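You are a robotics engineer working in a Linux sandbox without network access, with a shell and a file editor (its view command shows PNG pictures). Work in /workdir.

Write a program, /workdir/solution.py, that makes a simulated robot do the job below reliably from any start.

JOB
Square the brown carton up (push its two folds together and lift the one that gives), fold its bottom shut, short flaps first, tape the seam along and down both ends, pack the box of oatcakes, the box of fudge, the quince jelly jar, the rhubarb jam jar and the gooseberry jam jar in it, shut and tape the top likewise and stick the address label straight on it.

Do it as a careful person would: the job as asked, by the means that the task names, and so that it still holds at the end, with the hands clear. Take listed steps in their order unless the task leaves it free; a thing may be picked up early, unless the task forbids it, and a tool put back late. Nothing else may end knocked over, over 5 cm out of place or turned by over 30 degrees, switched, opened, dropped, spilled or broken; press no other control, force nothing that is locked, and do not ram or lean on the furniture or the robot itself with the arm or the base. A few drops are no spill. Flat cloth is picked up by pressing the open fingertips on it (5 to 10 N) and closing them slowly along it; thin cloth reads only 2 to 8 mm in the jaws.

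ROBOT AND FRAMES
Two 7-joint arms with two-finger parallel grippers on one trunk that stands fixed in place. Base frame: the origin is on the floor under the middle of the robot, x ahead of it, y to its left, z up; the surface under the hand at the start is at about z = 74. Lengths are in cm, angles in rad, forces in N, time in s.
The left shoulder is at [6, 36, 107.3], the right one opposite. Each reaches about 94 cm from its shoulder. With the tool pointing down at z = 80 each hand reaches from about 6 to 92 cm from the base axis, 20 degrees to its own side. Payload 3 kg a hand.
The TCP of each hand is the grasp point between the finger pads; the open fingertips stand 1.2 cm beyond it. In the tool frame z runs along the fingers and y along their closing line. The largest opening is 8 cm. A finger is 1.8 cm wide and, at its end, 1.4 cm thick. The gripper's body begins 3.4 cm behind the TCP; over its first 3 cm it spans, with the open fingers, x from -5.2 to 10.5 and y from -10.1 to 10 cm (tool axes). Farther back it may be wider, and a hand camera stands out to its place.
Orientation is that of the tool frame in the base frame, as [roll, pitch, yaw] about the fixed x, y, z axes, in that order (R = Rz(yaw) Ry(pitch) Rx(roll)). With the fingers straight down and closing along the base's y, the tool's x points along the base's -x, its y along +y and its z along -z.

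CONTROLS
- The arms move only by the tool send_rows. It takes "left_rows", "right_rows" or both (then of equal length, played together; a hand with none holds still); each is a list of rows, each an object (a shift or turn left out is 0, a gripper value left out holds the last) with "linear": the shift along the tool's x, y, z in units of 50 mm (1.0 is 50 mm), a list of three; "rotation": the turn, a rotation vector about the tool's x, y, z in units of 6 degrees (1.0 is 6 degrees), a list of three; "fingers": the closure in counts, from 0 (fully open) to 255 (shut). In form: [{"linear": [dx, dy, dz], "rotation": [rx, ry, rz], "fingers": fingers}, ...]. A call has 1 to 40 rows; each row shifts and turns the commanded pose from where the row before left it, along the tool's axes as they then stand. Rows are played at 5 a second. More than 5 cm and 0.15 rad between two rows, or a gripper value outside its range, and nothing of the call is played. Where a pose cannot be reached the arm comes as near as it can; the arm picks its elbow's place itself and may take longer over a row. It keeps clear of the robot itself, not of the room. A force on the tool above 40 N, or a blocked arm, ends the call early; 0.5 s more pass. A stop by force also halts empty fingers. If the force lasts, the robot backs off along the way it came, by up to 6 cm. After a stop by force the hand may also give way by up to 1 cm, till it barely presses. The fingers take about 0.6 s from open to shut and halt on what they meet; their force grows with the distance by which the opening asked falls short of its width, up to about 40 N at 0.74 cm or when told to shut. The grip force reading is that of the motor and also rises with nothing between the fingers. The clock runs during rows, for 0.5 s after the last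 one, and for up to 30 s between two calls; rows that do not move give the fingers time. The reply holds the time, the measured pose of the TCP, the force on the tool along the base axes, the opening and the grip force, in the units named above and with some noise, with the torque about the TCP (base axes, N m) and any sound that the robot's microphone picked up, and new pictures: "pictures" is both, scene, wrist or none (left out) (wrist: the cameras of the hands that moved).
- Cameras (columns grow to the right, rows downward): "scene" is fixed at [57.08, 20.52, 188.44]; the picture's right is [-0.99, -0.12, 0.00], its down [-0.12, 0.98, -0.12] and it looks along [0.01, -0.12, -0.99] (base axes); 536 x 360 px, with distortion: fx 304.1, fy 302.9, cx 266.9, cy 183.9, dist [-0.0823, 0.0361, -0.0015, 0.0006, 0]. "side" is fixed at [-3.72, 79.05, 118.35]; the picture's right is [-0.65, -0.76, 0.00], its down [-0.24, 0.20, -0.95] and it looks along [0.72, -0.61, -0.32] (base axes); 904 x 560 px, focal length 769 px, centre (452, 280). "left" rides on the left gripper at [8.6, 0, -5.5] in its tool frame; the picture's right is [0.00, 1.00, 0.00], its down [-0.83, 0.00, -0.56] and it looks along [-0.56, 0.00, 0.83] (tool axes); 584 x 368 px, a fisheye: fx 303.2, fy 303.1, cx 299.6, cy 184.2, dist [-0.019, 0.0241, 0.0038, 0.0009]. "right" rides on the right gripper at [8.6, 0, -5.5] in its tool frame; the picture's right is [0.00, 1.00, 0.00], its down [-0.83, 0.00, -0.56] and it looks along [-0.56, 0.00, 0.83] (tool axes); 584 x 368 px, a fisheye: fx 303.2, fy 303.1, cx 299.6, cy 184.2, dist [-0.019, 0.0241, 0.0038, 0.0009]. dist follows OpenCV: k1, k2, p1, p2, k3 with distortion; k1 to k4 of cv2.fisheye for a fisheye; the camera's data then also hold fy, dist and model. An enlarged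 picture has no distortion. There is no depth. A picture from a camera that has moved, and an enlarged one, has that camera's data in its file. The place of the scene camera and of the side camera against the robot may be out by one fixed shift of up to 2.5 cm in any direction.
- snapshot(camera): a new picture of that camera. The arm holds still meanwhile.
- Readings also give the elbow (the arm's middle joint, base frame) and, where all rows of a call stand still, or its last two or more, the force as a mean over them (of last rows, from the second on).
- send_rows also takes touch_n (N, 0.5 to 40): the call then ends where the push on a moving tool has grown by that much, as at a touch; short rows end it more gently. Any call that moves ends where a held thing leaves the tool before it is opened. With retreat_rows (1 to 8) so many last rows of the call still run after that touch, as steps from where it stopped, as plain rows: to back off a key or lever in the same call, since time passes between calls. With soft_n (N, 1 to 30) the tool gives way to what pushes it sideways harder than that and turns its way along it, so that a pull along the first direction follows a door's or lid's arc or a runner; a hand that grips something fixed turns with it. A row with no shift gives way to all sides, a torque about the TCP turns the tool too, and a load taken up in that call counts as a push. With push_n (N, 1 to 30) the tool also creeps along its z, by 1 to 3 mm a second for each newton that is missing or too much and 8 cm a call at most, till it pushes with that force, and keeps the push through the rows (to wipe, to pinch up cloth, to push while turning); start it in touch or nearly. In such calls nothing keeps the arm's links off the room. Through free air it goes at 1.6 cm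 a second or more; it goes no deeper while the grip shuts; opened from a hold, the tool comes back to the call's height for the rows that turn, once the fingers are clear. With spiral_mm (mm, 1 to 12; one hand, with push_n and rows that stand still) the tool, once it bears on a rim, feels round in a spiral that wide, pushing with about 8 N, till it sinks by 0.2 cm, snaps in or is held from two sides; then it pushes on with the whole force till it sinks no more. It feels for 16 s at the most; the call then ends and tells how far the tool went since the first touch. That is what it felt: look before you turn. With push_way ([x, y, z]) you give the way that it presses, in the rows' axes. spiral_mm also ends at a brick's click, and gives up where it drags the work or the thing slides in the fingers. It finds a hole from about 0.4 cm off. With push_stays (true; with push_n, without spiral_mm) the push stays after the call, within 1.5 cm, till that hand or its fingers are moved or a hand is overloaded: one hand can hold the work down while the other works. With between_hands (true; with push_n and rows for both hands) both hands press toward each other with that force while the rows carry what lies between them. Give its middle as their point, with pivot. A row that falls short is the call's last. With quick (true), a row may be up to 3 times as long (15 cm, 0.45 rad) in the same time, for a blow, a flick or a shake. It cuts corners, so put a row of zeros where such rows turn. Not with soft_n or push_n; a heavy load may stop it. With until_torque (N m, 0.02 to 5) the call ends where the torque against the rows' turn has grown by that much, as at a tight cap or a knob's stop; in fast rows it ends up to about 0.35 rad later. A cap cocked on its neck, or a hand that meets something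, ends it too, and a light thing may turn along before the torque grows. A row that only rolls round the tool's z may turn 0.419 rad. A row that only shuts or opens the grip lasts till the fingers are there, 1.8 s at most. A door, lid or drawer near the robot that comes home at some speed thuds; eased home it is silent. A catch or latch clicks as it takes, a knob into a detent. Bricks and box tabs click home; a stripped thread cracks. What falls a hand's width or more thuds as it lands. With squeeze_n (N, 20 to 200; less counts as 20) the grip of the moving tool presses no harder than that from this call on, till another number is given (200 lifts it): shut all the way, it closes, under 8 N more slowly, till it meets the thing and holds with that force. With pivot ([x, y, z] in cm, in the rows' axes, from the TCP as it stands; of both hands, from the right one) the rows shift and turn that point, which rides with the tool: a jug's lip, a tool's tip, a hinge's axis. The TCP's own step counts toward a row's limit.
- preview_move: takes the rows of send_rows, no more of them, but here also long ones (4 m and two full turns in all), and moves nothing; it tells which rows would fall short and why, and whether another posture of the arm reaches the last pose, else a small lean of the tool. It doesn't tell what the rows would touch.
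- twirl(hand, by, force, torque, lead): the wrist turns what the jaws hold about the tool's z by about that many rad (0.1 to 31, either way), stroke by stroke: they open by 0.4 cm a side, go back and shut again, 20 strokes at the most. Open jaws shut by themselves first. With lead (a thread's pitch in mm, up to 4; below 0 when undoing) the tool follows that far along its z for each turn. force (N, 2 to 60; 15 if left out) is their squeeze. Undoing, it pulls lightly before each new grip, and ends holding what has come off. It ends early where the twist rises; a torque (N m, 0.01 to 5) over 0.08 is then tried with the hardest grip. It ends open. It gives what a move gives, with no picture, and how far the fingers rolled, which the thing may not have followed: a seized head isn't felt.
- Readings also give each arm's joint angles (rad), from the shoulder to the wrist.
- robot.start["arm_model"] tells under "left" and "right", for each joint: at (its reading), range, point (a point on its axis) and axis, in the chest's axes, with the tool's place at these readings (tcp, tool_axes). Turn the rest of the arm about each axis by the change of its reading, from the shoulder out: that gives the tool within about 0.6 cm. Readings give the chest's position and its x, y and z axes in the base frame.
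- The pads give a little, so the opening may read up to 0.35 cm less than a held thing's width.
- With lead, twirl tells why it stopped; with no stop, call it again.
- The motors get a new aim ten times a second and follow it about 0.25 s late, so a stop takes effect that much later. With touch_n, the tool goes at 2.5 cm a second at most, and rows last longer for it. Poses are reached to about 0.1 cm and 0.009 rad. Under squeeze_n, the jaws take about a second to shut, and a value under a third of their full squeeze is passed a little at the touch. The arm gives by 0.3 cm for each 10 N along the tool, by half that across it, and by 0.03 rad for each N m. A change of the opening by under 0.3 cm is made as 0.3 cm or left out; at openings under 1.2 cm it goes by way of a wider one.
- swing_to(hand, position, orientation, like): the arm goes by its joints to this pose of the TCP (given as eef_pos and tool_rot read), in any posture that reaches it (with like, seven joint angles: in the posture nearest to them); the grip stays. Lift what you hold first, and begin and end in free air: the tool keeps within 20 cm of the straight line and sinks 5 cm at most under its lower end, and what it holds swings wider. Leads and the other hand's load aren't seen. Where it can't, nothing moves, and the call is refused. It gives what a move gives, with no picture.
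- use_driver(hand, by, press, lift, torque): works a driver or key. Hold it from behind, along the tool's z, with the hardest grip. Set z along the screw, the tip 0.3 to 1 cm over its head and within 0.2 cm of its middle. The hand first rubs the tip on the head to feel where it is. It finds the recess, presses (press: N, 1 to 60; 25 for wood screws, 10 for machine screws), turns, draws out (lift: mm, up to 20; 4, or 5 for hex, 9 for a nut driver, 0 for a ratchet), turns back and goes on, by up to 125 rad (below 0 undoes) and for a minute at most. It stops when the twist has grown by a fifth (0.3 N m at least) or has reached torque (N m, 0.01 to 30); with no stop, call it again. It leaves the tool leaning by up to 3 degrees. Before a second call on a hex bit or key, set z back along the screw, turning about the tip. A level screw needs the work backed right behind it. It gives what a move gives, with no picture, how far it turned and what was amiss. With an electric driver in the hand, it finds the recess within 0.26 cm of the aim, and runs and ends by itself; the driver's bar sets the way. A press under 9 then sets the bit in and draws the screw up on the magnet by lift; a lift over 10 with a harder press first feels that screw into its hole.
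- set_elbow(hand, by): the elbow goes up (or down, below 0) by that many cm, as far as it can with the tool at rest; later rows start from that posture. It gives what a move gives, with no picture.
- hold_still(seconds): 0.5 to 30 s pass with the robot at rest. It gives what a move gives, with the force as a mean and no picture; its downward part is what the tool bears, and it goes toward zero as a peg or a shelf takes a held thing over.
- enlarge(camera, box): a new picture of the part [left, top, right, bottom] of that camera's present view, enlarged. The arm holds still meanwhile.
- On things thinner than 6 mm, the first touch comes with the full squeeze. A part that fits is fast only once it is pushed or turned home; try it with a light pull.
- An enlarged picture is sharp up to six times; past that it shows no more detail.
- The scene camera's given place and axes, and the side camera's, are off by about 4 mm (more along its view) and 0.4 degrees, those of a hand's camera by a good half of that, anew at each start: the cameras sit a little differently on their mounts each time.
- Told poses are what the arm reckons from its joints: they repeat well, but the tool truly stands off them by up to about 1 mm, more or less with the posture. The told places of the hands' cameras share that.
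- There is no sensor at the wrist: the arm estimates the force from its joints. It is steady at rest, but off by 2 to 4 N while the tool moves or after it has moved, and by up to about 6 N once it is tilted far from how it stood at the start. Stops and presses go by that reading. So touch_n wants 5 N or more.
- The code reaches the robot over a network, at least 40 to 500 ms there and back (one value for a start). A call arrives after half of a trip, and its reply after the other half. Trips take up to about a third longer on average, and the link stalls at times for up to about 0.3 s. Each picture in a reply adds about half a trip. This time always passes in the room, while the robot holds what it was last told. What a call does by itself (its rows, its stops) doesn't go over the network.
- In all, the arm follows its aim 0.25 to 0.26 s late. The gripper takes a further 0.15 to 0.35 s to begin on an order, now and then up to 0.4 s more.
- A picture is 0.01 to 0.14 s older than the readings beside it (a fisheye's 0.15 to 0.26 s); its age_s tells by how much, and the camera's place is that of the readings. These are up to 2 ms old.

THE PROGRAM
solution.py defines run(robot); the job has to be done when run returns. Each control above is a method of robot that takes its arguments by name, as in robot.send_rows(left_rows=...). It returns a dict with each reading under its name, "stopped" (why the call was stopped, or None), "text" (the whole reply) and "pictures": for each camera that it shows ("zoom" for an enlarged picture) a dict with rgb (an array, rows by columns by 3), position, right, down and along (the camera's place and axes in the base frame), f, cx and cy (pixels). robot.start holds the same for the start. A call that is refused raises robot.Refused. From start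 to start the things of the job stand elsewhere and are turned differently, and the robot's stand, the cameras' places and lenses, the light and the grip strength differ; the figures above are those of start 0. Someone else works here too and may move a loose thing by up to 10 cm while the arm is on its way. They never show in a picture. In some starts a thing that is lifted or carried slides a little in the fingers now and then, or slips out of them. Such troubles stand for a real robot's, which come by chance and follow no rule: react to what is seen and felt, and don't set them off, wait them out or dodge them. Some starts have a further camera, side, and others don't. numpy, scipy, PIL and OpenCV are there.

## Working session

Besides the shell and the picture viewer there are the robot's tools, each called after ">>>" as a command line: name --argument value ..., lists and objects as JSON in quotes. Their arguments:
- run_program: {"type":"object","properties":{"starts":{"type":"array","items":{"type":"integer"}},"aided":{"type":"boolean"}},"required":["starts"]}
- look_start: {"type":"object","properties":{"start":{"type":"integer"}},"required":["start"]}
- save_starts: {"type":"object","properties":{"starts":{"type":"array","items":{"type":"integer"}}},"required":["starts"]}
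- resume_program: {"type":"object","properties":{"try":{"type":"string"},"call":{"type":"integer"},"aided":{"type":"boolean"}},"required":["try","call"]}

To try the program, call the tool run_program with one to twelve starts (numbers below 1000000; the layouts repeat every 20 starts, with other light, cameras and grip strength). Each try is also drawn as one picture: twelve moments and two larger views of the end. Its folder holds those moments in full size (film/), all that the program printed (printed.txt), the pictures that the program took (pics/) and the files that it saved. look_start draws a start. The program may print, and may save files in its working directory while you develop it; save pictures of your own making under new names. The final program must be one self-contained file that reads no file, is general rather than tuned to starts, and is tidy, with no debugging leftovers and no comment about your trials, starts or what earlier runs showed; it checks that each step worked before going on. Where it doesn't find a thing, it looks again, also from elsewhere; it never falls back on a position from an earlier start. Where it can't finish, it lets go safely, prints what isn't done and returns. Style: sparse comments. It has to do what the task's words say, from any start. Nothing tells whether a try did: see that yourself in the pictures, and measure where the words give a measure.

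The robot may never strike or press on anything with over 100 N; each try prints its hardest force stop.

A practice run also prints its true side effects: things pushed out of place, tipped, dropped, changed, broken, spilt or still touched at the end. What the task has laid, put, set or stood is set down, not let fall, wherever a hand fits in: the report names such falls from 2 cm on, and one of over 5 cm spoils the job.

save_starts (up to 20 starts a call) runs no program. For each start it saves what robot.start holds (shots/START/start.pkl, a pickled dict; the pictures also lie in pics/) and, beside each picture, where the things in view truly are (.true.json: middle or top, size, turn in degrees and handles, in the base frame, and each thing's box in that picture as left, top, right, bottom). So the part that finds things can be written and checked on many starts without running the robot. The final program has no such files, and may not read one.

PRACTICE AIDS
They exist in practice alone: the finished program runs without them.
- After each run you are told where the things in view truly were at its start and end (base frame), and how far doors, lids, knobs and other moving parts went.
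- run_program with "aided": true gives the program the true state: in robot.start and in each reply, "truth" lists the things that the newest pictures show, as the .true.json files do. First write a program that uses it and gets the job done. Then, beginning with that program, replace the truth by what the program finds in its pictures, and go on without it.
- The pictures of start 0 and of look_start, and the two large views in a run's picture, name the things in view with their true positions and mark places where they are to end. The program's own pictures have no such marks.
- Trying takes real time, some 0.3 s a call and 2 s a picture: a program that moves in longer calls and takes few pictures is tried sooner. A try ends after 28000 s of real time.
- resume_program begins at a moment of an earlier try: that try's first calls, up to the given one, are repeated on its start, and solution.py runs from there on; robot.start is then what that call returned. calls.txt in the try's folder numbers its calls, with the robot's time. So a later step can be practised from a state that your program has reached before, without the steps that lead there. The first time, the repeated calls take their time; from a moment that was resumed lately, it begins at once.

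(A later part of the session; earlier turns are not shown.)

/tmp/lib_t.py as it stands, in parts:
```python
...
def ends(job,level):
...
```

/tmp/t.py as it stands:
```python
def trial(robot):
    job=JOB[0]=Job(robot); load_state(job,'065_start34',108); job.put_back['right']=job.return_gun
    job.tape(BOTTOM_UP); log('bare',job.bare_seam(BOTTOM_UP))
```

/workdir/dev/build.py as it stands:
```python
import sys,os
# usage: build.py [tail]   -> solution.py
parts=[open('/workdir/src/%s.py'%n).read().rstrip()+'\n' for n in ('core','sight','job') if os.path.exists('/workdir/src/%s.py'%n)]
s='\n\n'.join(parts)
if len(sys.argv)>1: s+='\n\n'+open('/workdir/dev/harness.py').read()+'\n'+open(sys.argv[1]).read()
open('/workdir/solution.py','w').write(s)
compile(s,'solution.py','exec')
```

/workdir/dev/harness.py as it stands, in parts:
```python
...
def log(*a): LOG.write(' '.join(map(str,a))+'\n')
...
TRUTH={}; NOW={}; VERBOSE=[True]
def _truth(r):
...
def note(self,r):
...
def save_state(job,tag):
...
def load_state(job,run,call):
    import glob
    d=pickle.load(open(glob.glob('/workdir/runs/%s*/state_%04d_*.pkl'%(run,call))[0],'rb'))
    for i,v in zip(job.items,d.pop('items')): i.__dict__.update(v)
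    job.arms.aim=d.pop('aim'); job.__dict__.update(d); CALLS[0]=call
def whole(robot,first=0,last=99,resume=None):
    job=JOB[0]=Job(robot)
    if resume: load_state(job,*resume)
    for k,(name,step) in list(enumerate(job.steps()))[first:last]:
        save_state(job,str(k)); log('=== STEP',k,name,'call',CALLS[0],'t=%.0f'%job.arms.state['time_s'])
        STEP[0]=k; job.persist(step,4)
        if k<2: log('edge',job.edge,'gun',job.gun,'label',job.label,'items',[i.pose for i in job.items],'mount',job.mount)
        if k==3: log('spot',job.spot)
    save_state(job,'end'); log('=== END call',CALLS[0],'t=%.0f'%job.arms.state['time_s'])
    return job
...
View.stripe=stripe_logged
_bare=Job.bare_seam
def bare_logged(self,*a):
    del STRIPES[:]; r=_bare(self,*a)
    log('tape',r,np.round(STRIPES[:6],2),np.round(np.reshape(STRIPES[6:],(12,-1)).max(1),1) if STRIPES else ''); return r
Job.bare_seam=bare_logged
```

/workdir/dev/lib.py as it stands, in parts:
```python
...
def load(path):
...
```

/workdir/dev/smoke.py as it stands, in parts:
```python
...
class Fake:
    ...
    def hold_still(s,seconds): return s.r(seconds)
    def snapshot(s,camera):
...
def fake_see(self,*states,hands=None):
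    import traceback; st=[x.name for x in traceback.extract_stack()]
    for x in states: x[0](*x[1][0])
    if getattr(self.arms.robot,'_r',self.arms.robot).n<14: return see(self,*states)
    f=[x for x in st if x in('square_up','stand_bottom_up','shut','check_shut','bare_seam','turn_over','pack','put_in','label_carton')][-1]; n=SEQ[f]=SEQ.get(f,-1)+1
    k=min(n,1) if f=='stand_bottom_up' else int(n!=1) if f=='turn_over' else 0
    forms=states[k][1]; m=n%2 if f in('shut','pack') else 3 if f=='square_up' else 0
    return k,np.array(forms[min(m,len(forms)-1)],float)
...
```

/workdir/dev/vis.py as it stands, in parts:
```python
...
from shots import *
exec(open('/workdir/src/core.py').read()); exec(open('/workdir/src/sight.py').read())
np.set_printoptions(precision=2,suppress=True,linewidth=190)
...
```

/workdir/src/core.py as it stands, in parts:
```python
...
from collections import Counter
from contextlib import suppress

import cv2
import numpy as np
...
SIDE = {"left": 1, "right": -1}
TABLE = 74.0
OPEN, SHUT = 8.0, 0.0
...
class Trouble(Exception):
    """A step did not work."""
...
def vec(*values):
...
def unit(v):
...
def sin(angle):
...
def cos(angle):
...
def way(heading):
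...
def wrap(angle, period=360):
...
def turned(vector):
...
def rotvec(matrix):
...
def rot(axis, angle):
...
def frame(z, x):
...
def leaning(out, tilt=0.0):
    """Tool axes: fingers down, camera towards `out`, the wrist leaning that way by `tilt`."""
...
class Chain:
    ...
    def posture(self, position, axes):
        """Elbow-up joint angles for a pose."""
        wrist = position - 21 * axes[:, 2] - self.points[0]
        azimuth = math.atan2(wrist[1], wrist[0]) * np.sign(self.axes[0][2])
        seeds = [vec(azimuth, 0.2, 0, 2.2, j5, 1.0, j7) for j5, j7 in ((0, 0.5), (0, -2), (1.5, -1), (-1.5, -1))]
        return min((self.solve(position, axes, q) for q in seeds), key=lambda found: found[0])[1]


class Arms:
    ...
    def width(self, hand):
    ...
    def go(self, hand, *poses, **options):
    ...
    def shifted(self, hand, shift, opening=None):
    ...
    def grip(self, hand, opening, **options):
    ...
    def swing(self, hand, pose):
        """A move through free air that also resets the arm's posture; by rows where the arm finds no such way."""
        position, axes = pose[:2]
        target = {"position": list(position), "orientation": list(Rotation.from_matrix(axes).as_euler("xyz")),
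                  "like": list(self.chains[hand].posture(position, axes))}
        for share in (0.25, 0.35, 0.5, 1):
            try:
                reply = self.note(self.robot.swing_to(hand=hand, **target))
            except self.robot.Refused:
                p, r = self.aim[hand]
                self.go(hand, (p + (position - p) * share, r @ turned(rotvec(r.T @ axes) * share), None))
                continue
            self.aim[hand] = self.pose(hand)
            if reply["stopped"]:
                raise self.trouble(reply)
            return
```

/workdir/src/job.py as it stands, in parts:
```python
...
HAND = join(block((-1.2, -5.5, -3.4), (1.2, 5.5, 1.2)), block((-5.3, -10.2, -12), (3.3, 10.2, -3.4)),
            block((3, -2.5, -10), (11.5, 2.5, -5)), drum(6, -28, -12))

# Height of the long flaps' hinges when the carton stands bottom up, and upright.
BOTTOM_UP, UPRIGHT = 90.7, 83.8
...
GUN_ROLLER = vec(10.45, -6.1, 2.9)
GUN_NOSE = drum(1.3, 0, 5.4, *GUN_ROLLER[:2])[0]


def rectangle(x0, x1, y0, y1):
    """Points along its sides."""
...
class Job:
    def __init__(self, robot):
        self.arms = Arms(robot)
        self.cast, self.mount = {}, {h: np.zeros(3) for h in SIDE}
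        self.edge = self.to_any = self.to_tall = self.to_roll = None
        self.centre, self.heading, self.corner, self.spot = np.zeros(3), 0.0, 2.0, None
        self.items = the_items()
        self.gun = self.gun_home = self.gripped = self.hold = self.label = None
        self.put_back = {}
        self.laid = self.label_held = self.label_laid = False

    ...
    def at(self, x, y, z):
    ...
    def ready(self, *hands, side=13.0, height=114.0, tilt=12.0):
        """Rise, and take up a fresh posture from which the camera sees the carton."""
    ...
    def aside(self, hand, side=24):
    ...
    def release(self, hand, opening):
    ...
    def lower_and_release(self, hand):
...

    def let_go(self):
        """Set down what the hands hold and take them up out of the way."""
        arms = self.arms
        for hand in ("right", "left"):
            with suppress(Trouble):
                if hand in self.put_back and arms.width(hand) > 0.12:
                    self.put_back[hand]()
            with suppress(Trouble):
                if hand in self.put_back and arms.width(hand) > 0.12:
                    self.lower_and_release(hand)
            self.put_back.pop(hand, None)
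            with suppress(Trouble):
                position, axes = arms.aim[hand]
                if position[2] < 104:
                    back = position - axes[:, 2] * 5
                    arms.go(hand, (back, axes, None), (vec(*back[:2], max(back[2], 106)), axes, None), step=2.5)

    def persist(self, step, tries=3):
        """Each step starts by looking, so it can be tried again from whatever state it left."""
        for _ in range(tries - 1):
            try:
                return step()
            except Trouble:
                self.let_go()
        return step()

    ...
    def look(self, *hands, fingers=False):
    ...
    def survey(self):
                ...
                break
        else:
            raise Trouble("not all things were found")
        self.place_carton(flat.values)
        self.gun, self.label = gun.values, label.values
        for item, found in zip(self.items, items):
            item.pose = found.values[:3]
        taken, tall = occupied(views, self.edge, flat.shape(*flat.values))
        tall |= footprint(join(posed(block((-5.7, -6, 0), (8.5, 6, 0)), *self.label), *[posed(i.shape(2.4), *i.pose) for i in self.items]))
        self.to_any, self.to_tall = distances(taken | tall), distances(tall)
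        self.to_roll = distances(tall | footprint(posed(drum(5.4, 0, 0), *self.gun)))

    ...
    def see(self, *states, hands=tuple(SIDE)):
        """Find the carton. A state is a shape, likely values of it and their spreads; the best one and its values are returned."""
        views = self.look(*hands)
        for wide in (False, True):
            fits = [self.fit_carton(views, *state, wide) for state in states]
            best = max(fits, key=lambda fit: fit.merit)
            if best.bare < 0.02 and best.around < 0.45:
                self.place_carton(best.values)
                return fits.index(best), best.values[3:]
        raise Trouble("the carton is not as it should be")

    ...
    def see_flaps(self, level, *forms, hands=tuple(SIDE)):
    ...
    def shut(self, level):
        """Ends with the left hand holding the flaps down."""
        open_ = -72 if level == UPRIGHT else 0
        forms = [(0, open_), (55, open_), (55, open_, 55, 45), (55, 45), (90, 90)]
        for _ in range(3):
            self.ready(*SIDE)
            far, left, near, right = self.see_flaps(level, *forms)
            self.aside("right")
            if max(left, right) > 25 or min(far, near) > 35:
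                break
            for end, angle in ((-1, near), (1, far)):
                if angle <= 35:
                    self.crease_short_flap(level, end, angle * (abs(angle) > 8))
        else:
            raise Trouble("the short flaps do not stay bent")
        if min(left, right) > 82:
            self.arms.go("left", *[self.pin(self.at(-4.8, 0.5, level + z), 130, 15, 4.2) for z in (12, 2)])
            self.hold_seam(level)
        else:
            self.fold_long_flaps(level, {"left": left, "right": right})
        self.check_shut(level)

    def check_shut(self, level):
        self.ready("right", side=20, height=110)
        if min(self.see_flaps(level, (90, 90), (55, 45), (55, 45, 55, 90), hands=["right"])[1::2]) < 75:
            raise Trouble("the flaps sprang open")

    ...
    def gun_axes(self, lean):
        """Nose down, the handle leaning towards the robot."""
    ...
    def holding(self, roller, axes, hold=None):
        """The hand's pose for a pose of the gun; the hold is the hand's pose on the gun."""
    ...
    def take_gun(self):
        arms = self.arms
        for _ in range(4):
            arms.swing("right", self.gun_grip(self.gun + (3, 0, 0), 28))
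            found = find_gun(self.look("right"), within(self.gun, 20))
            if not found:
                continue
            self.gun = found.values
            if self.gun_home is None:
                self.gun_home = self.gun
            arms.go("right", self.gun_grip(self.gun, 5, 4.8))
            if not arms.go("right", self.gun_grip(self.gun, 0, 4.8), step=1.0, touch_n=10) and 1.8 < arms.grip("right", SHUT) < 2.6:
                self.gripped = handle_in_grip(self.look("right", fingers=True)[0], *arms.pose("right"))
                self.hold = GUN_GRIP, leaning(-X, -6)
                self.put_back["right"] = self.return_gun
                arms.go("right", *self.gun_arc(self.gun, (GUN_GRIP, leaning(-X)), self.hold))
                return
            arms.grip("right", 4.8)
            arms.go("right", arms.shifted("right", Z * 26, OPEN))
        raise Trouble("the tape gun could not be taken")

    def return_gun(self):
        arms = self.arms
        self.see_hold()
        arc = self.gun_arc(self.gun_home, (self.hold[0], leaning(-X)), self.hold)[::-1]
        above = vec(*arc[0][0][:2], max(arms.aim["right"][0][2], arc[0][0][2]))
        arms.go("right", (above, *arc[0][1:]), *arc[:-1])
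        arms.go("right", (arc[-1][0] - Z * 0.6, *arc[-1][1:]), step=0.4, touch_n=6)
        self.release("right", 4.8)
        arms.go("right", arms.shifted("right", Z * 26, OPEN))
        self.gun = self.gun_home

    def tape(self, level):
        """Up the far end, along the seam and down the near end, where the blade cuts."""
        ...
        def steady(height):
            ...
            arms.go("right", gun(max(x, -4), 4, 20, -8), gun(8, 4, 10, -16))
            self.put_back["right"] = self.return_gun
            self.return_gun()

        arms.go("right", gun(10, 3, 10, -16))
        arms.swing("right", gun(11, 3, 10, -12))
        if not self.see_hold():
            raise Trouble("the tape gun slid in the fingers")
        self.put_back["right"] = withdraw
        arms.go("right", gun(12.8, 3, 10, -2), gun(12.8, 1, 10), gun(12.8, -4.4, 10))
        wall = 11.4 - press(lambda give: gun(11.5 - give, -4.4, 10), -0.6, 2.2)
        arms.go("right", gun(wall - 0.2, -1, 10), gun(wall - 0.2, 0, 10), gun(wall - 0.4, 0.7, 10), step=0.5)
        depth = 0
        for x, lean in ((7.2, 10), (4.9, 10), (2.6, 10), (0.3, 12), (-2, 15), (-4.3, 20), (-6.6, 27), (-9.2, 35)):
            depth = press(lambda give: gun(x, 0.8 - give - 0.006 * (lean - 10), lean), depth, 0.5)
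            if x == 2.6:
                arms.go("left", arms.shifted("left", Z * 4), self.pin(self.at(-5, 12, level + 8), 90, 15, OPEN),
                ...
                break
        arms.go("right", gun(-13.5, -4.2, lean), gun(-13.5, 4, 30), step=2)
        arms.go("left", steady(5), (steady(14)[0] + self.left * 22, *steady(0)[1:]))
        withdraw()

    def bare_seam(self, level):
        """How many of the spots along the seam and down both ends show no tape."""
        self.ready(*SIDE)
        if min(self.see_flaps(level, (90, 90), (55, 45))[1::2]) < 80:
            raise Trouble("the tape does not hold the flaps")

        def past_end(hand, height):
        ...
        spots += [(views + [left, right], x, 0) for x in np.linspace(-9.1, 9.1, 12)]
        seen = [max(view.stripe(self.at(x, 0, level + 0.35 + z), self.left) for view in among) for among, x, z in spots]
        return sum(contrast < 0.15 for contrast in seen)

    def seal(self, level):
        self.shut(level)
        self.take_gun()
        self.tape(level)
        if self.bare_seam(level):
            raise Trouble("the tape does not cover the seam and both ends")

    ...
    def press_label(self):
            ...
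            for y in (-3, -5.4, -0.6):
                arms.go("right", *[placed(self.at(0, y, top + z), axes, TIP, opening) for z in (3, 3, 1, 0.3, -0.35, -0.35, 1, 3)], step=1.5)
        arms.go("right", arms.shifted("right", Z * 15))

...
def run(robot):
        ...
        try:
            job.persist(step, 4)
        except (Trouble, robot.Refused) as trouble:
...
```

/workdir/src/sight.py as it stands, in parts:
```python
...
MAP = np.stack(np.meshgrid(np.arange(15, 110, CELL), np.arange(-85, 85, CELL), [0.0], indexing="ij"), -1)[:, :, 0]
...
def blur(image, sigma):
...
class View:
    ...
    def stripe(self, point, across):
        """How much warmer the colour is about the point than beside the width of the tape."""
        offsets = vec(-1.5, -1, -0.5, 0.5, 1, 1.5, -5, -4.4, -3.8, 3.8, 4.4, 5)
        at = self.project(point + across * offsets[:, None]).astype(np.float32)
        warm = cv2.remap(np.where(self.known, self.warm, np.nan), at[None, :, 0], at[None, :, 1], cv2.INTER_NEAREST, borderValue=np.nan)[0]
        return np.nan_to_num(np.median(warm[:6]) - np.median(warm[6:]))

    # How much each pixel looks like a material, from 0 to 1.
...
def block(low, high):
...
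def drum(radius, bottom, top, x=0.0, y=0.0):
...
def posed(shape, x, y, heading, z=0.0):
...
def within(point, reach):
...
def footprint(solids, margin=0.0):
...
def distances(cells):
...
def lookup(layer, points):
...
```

```bash
cd /workdir && grep -B1 -E "RETRY Slip" runs/064_start34/log.txt | cut -c1-220; python3 - <<'E'
p='src/job.py'; s=open(p).read()
def sub(a,b,n=1):
    global s
    assert s.count(a)>=1,a
    s=s.replace(a,b,n)
sub('''        for hand in ("right", "left"):
            with suppress(Trouble):
                if hand in self.put_back and arms.width(hand) > 0.12:
                    self.put_back[hand]()
            with suppress(Trouble):
                if hand in self.put_back and arms.width(hand) > 0.12:
                    self.lower_and_release(hand)
''','''        for hand in ("right", "left"):
            with suppress(Trouble):
                if self.holds(hand):
                    self.put_back[hand]()
            with suppress(Trouble):
                if self.holds(hand):
                    self.lower_and_release(hand)
''')
sub('''    def let_go(self):
''','''    def holds(self, hand):
        return hand in self.put_back and self.arms.note(self.arms.robot.hold_still(seconds=2))[hand + "_width"] > 0.12

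    def let_go(self):
''')
sub("def persist(self, step, tries=3):","def persist(self, step, tries=7):")
sub("job.persist(step, 4)","job.persist(step)")
sub("if best.bare < 0.02 and best.around < 0.45:","if best.around < (0.45 if best.bare < 0.02 else 0.12) and best.bare < 0.08:")
sub("if min(left, right) > 82:","if min(left, right) > 72:")
sub('hands=["right"])[1::2]) < 75:','hands=["right"])[1::2]) < 68:')
sub('''        arms.go("right", (arc[-1][0] - Z * 0.6, *arc[-1][1:]), step=0.4, touch_n=6)
''','''        arms.go("right", arc[-1], step=0.3, touch_n=6)
''')
sub('''        arms.go("right", gun(-13.5, -4.2, lean), gun(-13.5, 4, 30), step=2)
        arms.go("left", steady(5), (steady(14)[0] + self.left * 22, *steady(0)[1:]))
''','''        arms.go("right", gun(-13.5, -4.2, lean), step=2)
        arms.go("left", steady(5), (steady(14)[0] + self.left * 22, *steady(0)[1:]))
        arms.go("right", gun(-13.5, 4, 30), step=2)
''')
sub('''    def bare_seam(self, level):
        """How many of the spots along the seam and down both ends show no tape."""
        self.ready(*SIDE)
        if min(self.see_flaps(level, (90, 90), (55, 45))[1::2]) < 80:
            raise Trouble("the tape does not hold the flaps")
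''','''    def taped(self, level):
        """Whether the flaps are down and tape shows all along the seam and down both ends."""
        self.ready(*SIDE)
        if min(self.see_flaps(level, (90, 90), (55, 45))[1::2]) < 68:
            return False
''')
sub('''        seen = [max(view.stripe(self.at(x, 0, level + 0.35 + z), self.left) for view in among) for among, x, z in spots]
        return sum(contrast < 0.15 for contrast in seen)
''','''        return min(max(view.stripe(self.at(x, 0, level + 0.35 + z), self.left) for view in among) for among, x, z in spots) > 0.04
''')
sub('''        self.shut(level)
        self.take_gun()
        self.tape(level)
        if self.bare_seam(level):
''','''        if self.gun_away:
            self.fetch_gun(level)
        if self.taping == level and self.taped(level):
            return
        self.shut(level)
        self.take_gun()
        self.tape(level)
        if not self.taped(level):
''')
sub('''        self.put_back["right"] = withdraw
''','''        self.put_back["right"], self.taping = withdraw, level
''')
sub("self.gun = self.gun_home = self.gripped = self.hold = self.label = None","self.gun = self.gun_home = self.gripped = self.hold = self.taping = self.label = None")
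sub("self.laid = self.label_held","self.gun_away = self.laid = self.label_held")
sub('''                self.put_back["right"] = self.return_gun
                arms.go("right", *self.gun_arc''','''                self.put_back["right"], self.gun_away = self.return_gun, True
                arms.go("right", *self.gun_arc''')
sub('''        self.gun = self.gun_home

''','''        self.gun, self.gun_away = self.gun_home, False

    def skyline(self, level):
        """How high things stand on the map. The leaflet leans back from its front edge."""
        tall = self.to_tall < 0.7
        leaflet = tall & ~footprint(posed(FEEDER, *self.label), 2.5)
        carton = footprint(posed(block((-10.4, -7.4, 0), (10.4, 7.4, 0)), *self.centre[:2], self.heading), 0.7)
        return TABLE + np.max([7.6 * tall, np.minimum(np.cumsum(leaflet, 0), 27) * leaflet, (level + 5 - TABLE) * carton], 0)

    def end_grip(self, origin, gun, skyline):
        """The most upright grip on the end of the handle that is clear of everything and within reach."""
        closing = gun[:, 1] if abs(gun[2, 2]) > 0.7 else gun[:, 2]
        point = origin + gun @ HANDLE_END
        point[2] = max(point[2], TABLE + 1.8)
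        grips = []
        for sign, pitch, twist, roll in product((1, -1), range(-45, 46, 15), (0, -22, 22), (0, -20, 20)):
            upright = frame(sign * closing, -Z)[:, [1, 2, 0]]
            axes = upright @ rot(Y, pitch) @ rot(Z, twist) @ rot(X, roll)
            points = point + HAND_POINTS @ axes.T
            if (points[:, 2] - lookup(skyline, points)).min() > 0.2:
                grips.append((abs(pitch) / 60 + abs(twist) / 30 + abs(roll) / 30, axes, upright))
        chain = self.arms.chains["right"]
        grips = [(cost + chain.posture(point, axes)[0], axes, upright) for cost, axes, upright in sorted(grips, key=lambda g: g[0])[:24]]
        cost, axes, upright = min(grips, key=lambda g: g[0], default=(math.inf, None, None))
        if cost > 4:
            raise Trouble("the tape gun lies where the hand cannot get at it")
        return point, axes, upright

    def rehang_gun(self, origin, gun, skyline):
        """Lifted by its end, the gun swings nose down between the pads and can be laid down any way round."""
        arms = self.arms
        point, axes, upright = self.end_grip(origin, gun, skyline)
        flat, nose = abs(gun[2, 2]) > 0.7, unit(gun[:, 0] * (1, 1, 0))
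        back = point - axes[:, 2] * 9
        arms.swing("right", (vec(*back[:2], 106), axes))
        arms.go("right", (back + Z * 4, axes, 6.5), (back, axes, 6.5))
        arms.go("right", (point, axes, 6.5), step=1.0, touch_n=8)
        if not 1.7 < arms.grip("right", SHUT, squeeze_n=20) < 4.2:
            arms.go("right", arms.shifted("right", 0, 6.5), (back, axes, 6.5), squeeze_n=200)
            raise Trouble("the tape gun's handle was missed")
        self.put_back["right"] = lambda: self.lower_and_release("right")
        down = frame(-Z, np.cross(upright[:, 1], -Z))
        slant = rot(np.cross(nose, Z), 26) @ down
        top = vec(*(point + nose * 22)[:2], TABLE + 32)
        twist = rotvec(slant @ axes.T)
        arms.go("right", *[(point + (top - point) * (1 - cos(a), 1 - cos(a), sin(a)), turned(twist * a / 90) @ axes, None)
                           for a in range(6, 91, 6)], (top, down, None), step=2)

        ahead, left = way(self.gun_home[2]), way(self.gun_home[2] + 90)
        rest = posed(HANDLE_END, *self.gun_home, TABLE)
        facing = np.sign(down[:, 1] @ gun[:, 1 if flat else 2])
        start = math.degrees(math.atan2(down[1, 0], down[0, 0]))
        start, end = 235 + wrap(start - 235), self.gun_home[2] + (180 if facing > 0 else 360)
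        over = vec(*(rest + ahead * 18)[:2], top[2])
        corner = vec(top[0], over[1], top[2])
        path = np.r_[np.linspace(top, corner, 10), np.linspace(corner, over, 10)]
        path[:, 2] += min((lookup(cv2.dilate(skyline, np.ones((21, 21))), path) - TABLE).max(), 6.5)
        arms.go("right", *[(p, leaning(way(h)), None) for p, h in zip(path, np.linspace(start, end, len(path)))], step=2.5)

        def lay(angle, pitch):
            reach = 29 * (1 - sin(angle)) - np.interp(angle, [35, 75], [8, 0])
            height = (29 + np.interp(angle, [10, 60], [0.8, 0])) * cos(angle) + 3 * sin(angle) + np.interp(angle, [60, 90], [0, 1.4])
            return vec(*(rest + ahead * reach)[:2], TABLE + height), rot(left, -pitch) @ leaning(way(end)), None
        last = 90 if flat else 72
        arms.go("right", (lay(8, 0)[0] + Z * 2, *lay(8, 28)[1:]), *[lay(a, np.interp(a, [25, 70], [28, 0])) for a in np.linspace(8, last, 14)], step=1.5)
        if not flat:
            position, axes, _ = lay(last, 0)
            arms.go("right", (position - left * 2, rot(ahead, 58) @ axes, None))
        self.release("right", OPEN)
        arms.go("right", arms.shifted("right", -arms.aim["right"][1][:, 2] * 5), arms.shifted("right", Z * 24), squeeze_n=200)

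    def fetch_gun(self, level):
        """Bring the gun back to its place from wherever it has fallen."""
        for _ in range(4):
            origin, gun = self.locate_gun(level)
            pose = vec(*origin[:2], math.degrees(math.atan2(gun[1, 0], gun[0, 0])))
            if gun[2, 2] > 0.99 and np.abs((pose - self.gun_home) * (1, 1, 0.25)).max() < 4:
                self.gun, self.gun_away = pose, False
                return
            self.rehang_gun(origin, gun, self.skyline(level))
        raise Trouble("the tape gun does not lie in its place")

''')
sub('''GUN_NOSE = drum(1.3, 0, 5.4, *GUN_ROLLER[:2])[0]
''','''GUN_NOSE = drum(1.3, 0, 5.4, *GUN_ROLLER[:2])[0]
HANDLE_END = vec(-17.3, -2.7, 2.9)
FEEDER = block((-5.7, -6, 0), (8.5, 6, 0))
''')
sub("posed(block((-5.7, -6, 0), (8.5, 6, 0)), *self.label)","posed(FEEDER, *self.label)")
sub('''            block((3, -2.5, -10), (11.5, 2.5, -5)), drum(6, -28, -12))
''','''            block((3, -2.5, -10), (11.5, 2.5, -5)), drum(6, -28, -12))
HAND_POINTS = np.unique(np.concatenate([(s[:, None] * t + s * (1 - t)).reshape(-1, 3) for s in HAND[1:, ::2] for t in (0.25, 0.5)]), axis=0)
''')
sub('''(0.25, 0.5)]), axis=0)
''','''(0.25, 0.5)]), axis=0)
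''')
s=s.replace('''HAND_POINTS = np.unique(np.concatenate([(s[:, None] * t + s * (1 - t)).reshape(-1, 3) for s in HAND[1:, ::2] for t in (0.25, 0.5)]), axis=0)
''','''HAND_POINTS = np.array([(x, y, z) for x0, x1, width, z in ((0, 0, 4.4, 0.6), (-3, 3, 10.2, -3.4), (-5.3, -5.3, 3, -4.6), (6, 11.5, 2.5, -5),
                                                          (-4, 4, 10.2, -9), (-6, 6, 6, -15), (-6, 6, 6, -22))
                        for x in np.linspace(x0, x1, 3) for y in np.linspace(-width, width, 9)])
''')
open(p,'w').write(s)
p='src/core.py'; s=open(p).read()
sub('from contextlib import suppress\n','from contextlib import suppress\nfrom itertools import product\n')
sub('''        """Elbow-up joint angles for a pose."""''','''        """How strained the arm is in a pose, and its elbow-up joint angles there."""''')
sub('key=lambda found: found[0])[1]','key=lambda found: found[0])')
sub('list(self.chains[hand].posture(position, axes))','list(self.chains[hand].posture(position, axes)[1])')
open(p,'w').write(s)
p='src/sight.py'; s=open(p).read()
sub('"""How much warmer the colour','"""How much redder the colour')
sub('''        warm = cv2.remap(np.where(self.known, self.warm, np.nan), at[None, :, 0], at[None, :, 1], cv2.INTER_NEAREST, borderValue=np.nan)[0]
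        return np.nan_to_num(np.median(warm[:6]) - np.median(warm[6:]))
''','''        red = np.where(self.known, blur(self.warm / 2 - self.green, 1), np.nan)
        red = cv2.remap(red, at[None, :, 0], at[None, :, 1], cv2.INTER_NEAREST, borderValue=np.nan)[0]
        return np.nan_to_num(np.median(red[:6]) - np.median(red[6:]))
''')
open(p,'w').write(s)
p='src/job.py'; s=open(p).read()
sub("for z in (3, 3, 1, 0.3, -0.35, -0.35, 1, 3)], step=1.5)","for z in (2, 2, 0.8, 0.3, 0.1, -0.1, -0.3, -0.3, 2)], step=2.5)")
open(p,'w').write(s)
p='dev/harness.py'; s=open(p).read()
sub("_bare=Job.bare_seam","_bare=Job.taped"); sub("Job.bare_seam=bare_logged","Job.taped=bare_logged")
sub("np.round(np.reshape(STRIPES[6:],(12,-1)).max(1),1)","np.round(np.reshape(STRIPES[6:],(12,-1)).max(1).min(),2)")
sub("job.persist(step,4)","job.persist(step)")
open(p,'w').write(s)
p='dev/smoke.py'; s=open(p).read()
sub("'bare_seam'","'taped'")
open(p,'w').write(s)
E
grep -n "posture(" dev/*.py | grep -v job_ctx; ls runs/069_start30/state* runs/069_start41/state*
```

```text
#345 take_gun:1079 t=624 L[43.2  6.4 85.5] F[-1  1  2] w4.2 R[ 45.  -25.9  85.5] F[0 0 1] w0.0 | [48.1, 13.4, 79.0] -4.0/90 bt=89 ft=88 lt=90 rt=90 stopped in row 6 (right hand): the held thing left the tool; the command
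RETRY Slip('stopped in row 6 (right hand): the held thing left the tool; the commanded pose is now the measured one') [('seal', 1167), ('take_gun', 1079)] [163 0.000 0.00] [176 0.000 0.00]
dev/kin.py:12:    ch=CH[h]; q=ch.posture(*poses[0][:2]); worst=(9,0,q); p0,r0=poses[0][:2]
dev/lib.py:160:def posture(a,p,R,seeds,w3=0.15):
dev/lib.py:183:    q,e=posture(a,p,R,[q0] if near else [q0]+nominal(a,p,R))
runs/069_start30/state_0000_0.pkl
runs/069_start30/state_0008_1.pkl
runs/069_start30/state_0016_2.pkl
runs/069_start30/state_0041_3.pkl
runs/069_start30/state_0060_4.pkl
runs/069_start30/state_0152_5.pkl
runs/069_start30/state_0182_6.pkl
runs/069_start30/state_0295_7.pkl
runs/069_start30/state_0456_8.pkl
runs/069_start30/state_0495_end.pkl
runs/069_start41/state_0000_0.pkl
runs/069_start41/state_0008_1.pkl
runs/069_start41/state_0016_2.pkl
runs/069_start41/state_0050_3.pkl
runs/069_start41/state_0070_4.pkl
runs/069_start41/state_0161_5.pkl
runs/069_start41/state_0191_6.pkl
runs/069_start41/state_0304_7.pkl
runs/069_start41/state_0394_8.pkl
runs/069_start41/state_0433_end.pkl
```

```bash
cd /workdir && python3 - <<'E'
p='src/job.py'; s=open(p).read()
a='''            position, axes, _ = lay(last, 0)
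            arms.go("right", (position - left * 2, rot(ahead, 58) @ axes, None))
'''
b='''            arms.go("right", (vec(*(rest + left * 2.5 - ahead * 3)[:2], TABLE + 8.5), rot(ahead, 58) @ leaning(way(end)), None))
'''
assert a in s; open(p,'w').write(s.replace(a,b))
p='dev/kin.py'; s=open(p).read(); open(p,'w').write(s.replace("ch.posture(*poses[0][:2])","ch.posture(*poses[0][:2])[1]"))
p='dev/harness.py'; s=open(p).read()
s=s.replace("job.arms.aim=d.pop('aim'); job.__dict__.update(d)","job.arms.aim=d.pop('aim'); job.__dict__.update(d)")
s+='''HULL=np.concatenate([block((-19,-3.75,1.15),(-5.8,-1.65,4.65))[0],drum(5.4,0,5.3)[0],drum(1.3,0,5.4,10.45,-6.1)[0],drum(1.3,5.3,5.8)[0]])
def true_gun(t):
    from scipy.optimize import least_squares
    c=vec(*t['centre']); d=c-t['handles'][0]
    def res(v):
        R=turned(v); low=(c+(HULL-(-3.7,-1,2.9))@R.T)[:,2].min()-TABLE
        return np.r_[R@(9.4,1.6,0)-d,(math.degrees(math.acos(np.clip(R[2,2],-1,1)))-t['tilt'])*.2,wrap(math.degrees(math.atan2(R[1,0],R[0,0]))-t['yaw'])*.1,low*(.3 if low<0 else .03)]
    best=min((least_squares(res,rotvec(rot(Z,t['yaw'])@rot(Y,p)@rot(X,r))) for r in (3,60,90,120,177,-60,-90,-120) for p in (-15,15)),key=lambda r:r.cost)
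    R=turned(best.x); return c-R@(-3.7,-1,2.9),R
def gun_text(o,R): return 'gun %s head %.0f slope %.0f roll %.0f'%(np.round(o,1),math.degrees(math.atan2(R[1,0],R[0,0])),math.degrees(math.asin(R[2,0])),math.degrees(math.atan2(R[2,1],R[2,2])))
'''
open(p,'w').write(s)
E
cat > dev/drops.py <<'E'
def truth_locate(self,level):
    arms=self.arms
    for h in ('right','left'): arms.swing(h,(vec(self.edge+19,24*SIDE[h],118),leaning(-X,-15)))
    TRUTH.pop('red tape gun',None); self.look(*SIDE)
    if 'red tape gun' not in TRUTH: _truth(arms.robot.snapshot(camera='scene'))
    t=TRUTH['red tape gun']; o,R=true_gun(t); log('GUNPOSE',gun_text(o,R),t['yaw'],t['tilt'],'carton',TRUTH['brown carton']['centre'],TRUTH['brown carton']['tilt'])
    if not(R[2,2]>.99 and np.linalg.norm((o[:2]-self.gun_home[:2]))<3):
        for heading in (180,270):
            with suppress(Trouble):
                arms.swing('right',(vec(*t['handles'][0][:2],106)+way(heading)*8,leaning(way(heading)))); self.look('right')
    return o,R
POSES=[(None,),(10,3,10,-16),(11,3,10,-12),(12.8,3,10,-3),(-4,4,20,-8),(8,4,10,-16),(3,4,15,-12),(12.8,-3,10,0)]
def drops(robot,run,call,level,order):
    job=JOB[0]=Job(robot); load_state(job,run,call); arms=job.arms
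    for k in order:
        job.ready(*SIDE)
        with suppress(Trouble): job.see_flaps(level,(90,90))
        job.aside('left',30); job.take_gun()
        def gun(x,z,lean,y=0): return job.holding(job.at(x,y,level+.35+z),job.gun_axes(lean))
        if POSES[k][0] is not None:
            arms.go('right',gun(10,3,10,-16)); arms.swing('right',gun(11,3,10,-12)); x,z,lean,y=POSES[k]
            arms.go('right',gun(x,max(z,3),lean,y),gun(x,z,lean,y))
        job.release('right',4.5); arms.note(robot.hold_still(seconds=2)); log('DROP',k)
        arms.go('right',arms.shifted('right',-arms.aim['right'][1][:,2]*8+Z*3))
        save_state(job,'drop')
        job.persist(lambda:job.fetch_gun(level),3)
E
cat dev/drops.py > /tmp/t.py; cat >> /tmp/t.py <<'E'
Job.locate_gun=truth_locate
def trial(robot): drops(robot,'069_start30',152,BOTTOM_UP,[1,0,2,5,4,3,6,1,0])
E
python3 dev/build.py /tmp/t.py; python3 - <<'E'
import os; os.makedirs('/tmp/x_start30',exist_ok=True); os.chdir('/tmp/x_start30')
import pickle,time
G={}; exec(open('/workdir/solution.py').read(),G); globals().update(G)
class R: start=pickle.load(open('/workdir/shots/10/start.pkl','rb'))
job=Job(R); load_state(job,'069_start30',152); sky=job.skyline(90.7)
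cv2.imwrite('/tmp/m.png',cv2.resize(((sky-74)*9).astype(np.uint8)[::-1,::-1],None,fx=2,fy=2))
for o,h,r in (((62,-28,74),10,0),((66,-20,74),-150,0),((62,-25,79),100,180),((62,-28,79),60,90)):
    t=time.time()
    try: p,a,u=job.end_grip(vec(*o),rot(Z,h)@rot(X,r),sky); sys.stdout.write(str((p,a[:,0],a[:,2],time.time()-t))+'\n')
    except Trouble as e: sys.stdout.write(str(e)+'\n')
sys.stdout.write(gun_text(*true_gun(dict(centre=[60.2,-25.6,76.9],handles=[[50.8,-27.2,76.9]],yaw=0,tilt=0))))
E
```

```text
(array([ 45.43, -33.66,  76.9 ]), array([0.85, 0.15, 0.5 ]), array([ 0.49,  0.09, -0.87]), 0.8929586410522461)
the tape gun lies where the hand cannot get at it
the tape gun lies where the hand cannot get at it
the tape gun lies where the hand cannot get at it
gun [ 63.9 -24.6  74. ] head -0 slope -0 roll 0
```

View /tmp/m.png

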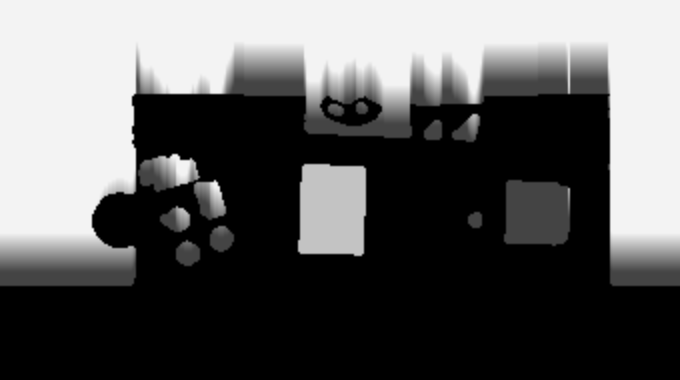

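```bash
cd /workdir && python3 - <<'E'
p='src/job.py'; s=open(p).read()
a=s[s.index("        tall = self.to_tall < 0.7\n"):s.index("    def end_grip")]
b='''        feeder, tall = footprint(posed(FEEDER, *self.label), 0.5), self.to_tall < 0.7
        goods = tall & (MAP[..., 1] > self.spot[1])
        leaflet = np.maximum.accumulate(tall & (MAP[..., 0] > self.edge + 30) & (distances(feeder) > 3) & ~within(self.gun_home, 14), 0)
        carton = footprint(posed(block((-10.4, -7.4, 0), (10.4, 7.4, 0)), *self.centre[:2], self.heading), 0.5)
        return TABLE + np.max([7.6 * (feeder | goods), np.minimum(np.cumsum(leaflet, 0), 27), (level + 5 - TABLE) * carton], 0)

'''
open(p,'w').write(s.replace(a,b))
E
python3 dev/build.py /tmp/t.py
```

```text
(no output)
```

>>> resume_program --try "runs/069_start30" --call 152 --aided true

```text
start 30: the program ran to its end; ended at 361 s after 42 calls; force stops 0; side effects: none; picture: runs/070_start30/film.png
truly, at the start (base frame, cm): brown carton middle [50.5, -1.3, 74.2], turned -94.0 degrees; box of oatcakes middle [65.4, 41.2, 77.4], turned -73.0 degrees; brown carton inside top [46.3, -1.0, 81.3], turned -94.0 degrees; box of fudge middle [59.1, 31.9, 77.1], turned -73.0 degrees; quince jelly jar middle [46.0, 37.8, 77.5], turned -73.0 degrees; rhubarb jam jar middle [49.7, 29.5, 77.5], turned -73.0 degrees; gooseberry jam jar middle [54.6, 40.5, 77.5], turned -73.0 degrees; address label middle [55.2, -48.4, 81.5], turned -92.0 degrees; brown carton back top flap middle [57.8, -15.8, 75.1], turned to 0.0 degrees (shut 90.0, open 0.0); brown carton back wall middle [49.5, -15.2, 75.1], turned to 178.0 degrees (shut 90.0, open 0.0); preserves tray middle [56.4, 36.4, 74.5], turned -73.0 degrees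; brown carton back bottom flap middle [41.1, -14.6, 75.1], turned to 0.0 degrees (shut 90.0, open 0.0); brown carton front top flap middle [58.8, -1.9, 74.2], turned to 0.0 degrees (shut 90.0, open 0.0); brown carton right bottom flap middle [41.3, -17.7, 74.4], turned to -0.0 degrees (shut 90.0, open 0.0); brown carton left top flap middle [58.6, 1.1, 74.8], turned to 0.0 degrees (shut 90.0, open 0.0); brown carton left wall middle [50.7, 1.7, 74.8], turned to 2.0 degrees (shut 90.0, open 0.0)
truly, at the end (base frame, cm): brown carton middle [57.9, 8.9, 85.9], turned 178.0 degrees; box of oatcakes middle [65.4, 41.2, 77.4], turned -73.0 degrees; brown carton inside top [57.7, 1.8, 90.1], turned 178.0 degrees; box of fudge middle [59.1, 31.9, 77.1], turned -73.0 degrees; quince jelly jar middle [46.0, 37.8, 77.5], turned -73.0 degrees; rhubarb jam jar middle [49.7, 29.5, 77.5], turned -73.0 degrees; gooseberry jam jar middle [54.6, 40.5, 77.5], turned -73.0 degrees; address label middle [55.2, -48.4, 81.5], turned -92.0 degrees; label feeder middle [57.7, -48.5, 77.7], turned -92.0 degrees; brown carton front bottom flap middle [57.8, 5.4, 90.7], turned to 90.3 degrees (shut 90.0, open 0.0); red tape gun middle [68.5, -27.3, 76.7], turned 116.0 degrees; brown carton right bottom flap middle [50.7, 1.8, 90.3], turned to 90.0 degrees (shut 90.0, open 0.0); brown carton left bottom flap middle [64.0, 1.7, 90.3], turned to 90.0 degrees (shut 90.0, open 0.0); brown carton back bottom flap middle [56.9, -1.8, 90.7], turned to 90.3 degrees (shut 90.0, open 0.0); brown carton right wall middle [47.2, 2.0, 85.9], turned to 87.3 degrees (shut 90.0, open 0.0); brown carton left wall middle [67.5, 1.5, 85.9], turned to 87.3 degrees (shut 90.0, open 0.0)
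truly, parts that move: brown carton back top flap turns from 90 (shut) to 0 (open) degrees: 0 at the start, 0 to 4.3 on the way, 1.4 at the end; brown carton back wall turns from 90 (shut) to 0 (open) degrees: 178 at the start, 45 to 178 on the way, 92.7 at the end; brown carton back bottom flap turns from 90 (shut) to 0 (open) degrees: 0 at the start, -1.9 to 90.3 on the way, 90.3 at the end; brown carton front top flap turns from 90 (shut) to 0 (open) degrees: 0 at the start, -0.5 to 2.6 on the way, 1.1 at the end; brown carton right bottom flap turns from 90 (shut) to 0 (open) degrees: -0 at the start, -0 to 103.8 on the way, 90 at the end; brown carton left top flap turns from 90 (shut) to 0 (open) degrees: 0 at the start, 0 to 0.1 on the way, 0.1 at the end; brown carton left wall turns from 90 (shut) to 0 (open) degrees: 2 at the start, 2 to 135 on the way, 87.3 at the end; brown carton left bottom flap turns from 90 (shut) to 0 (open) degrees: 0 at the start, 0 to 101.5 on the way, 90 at the end
```

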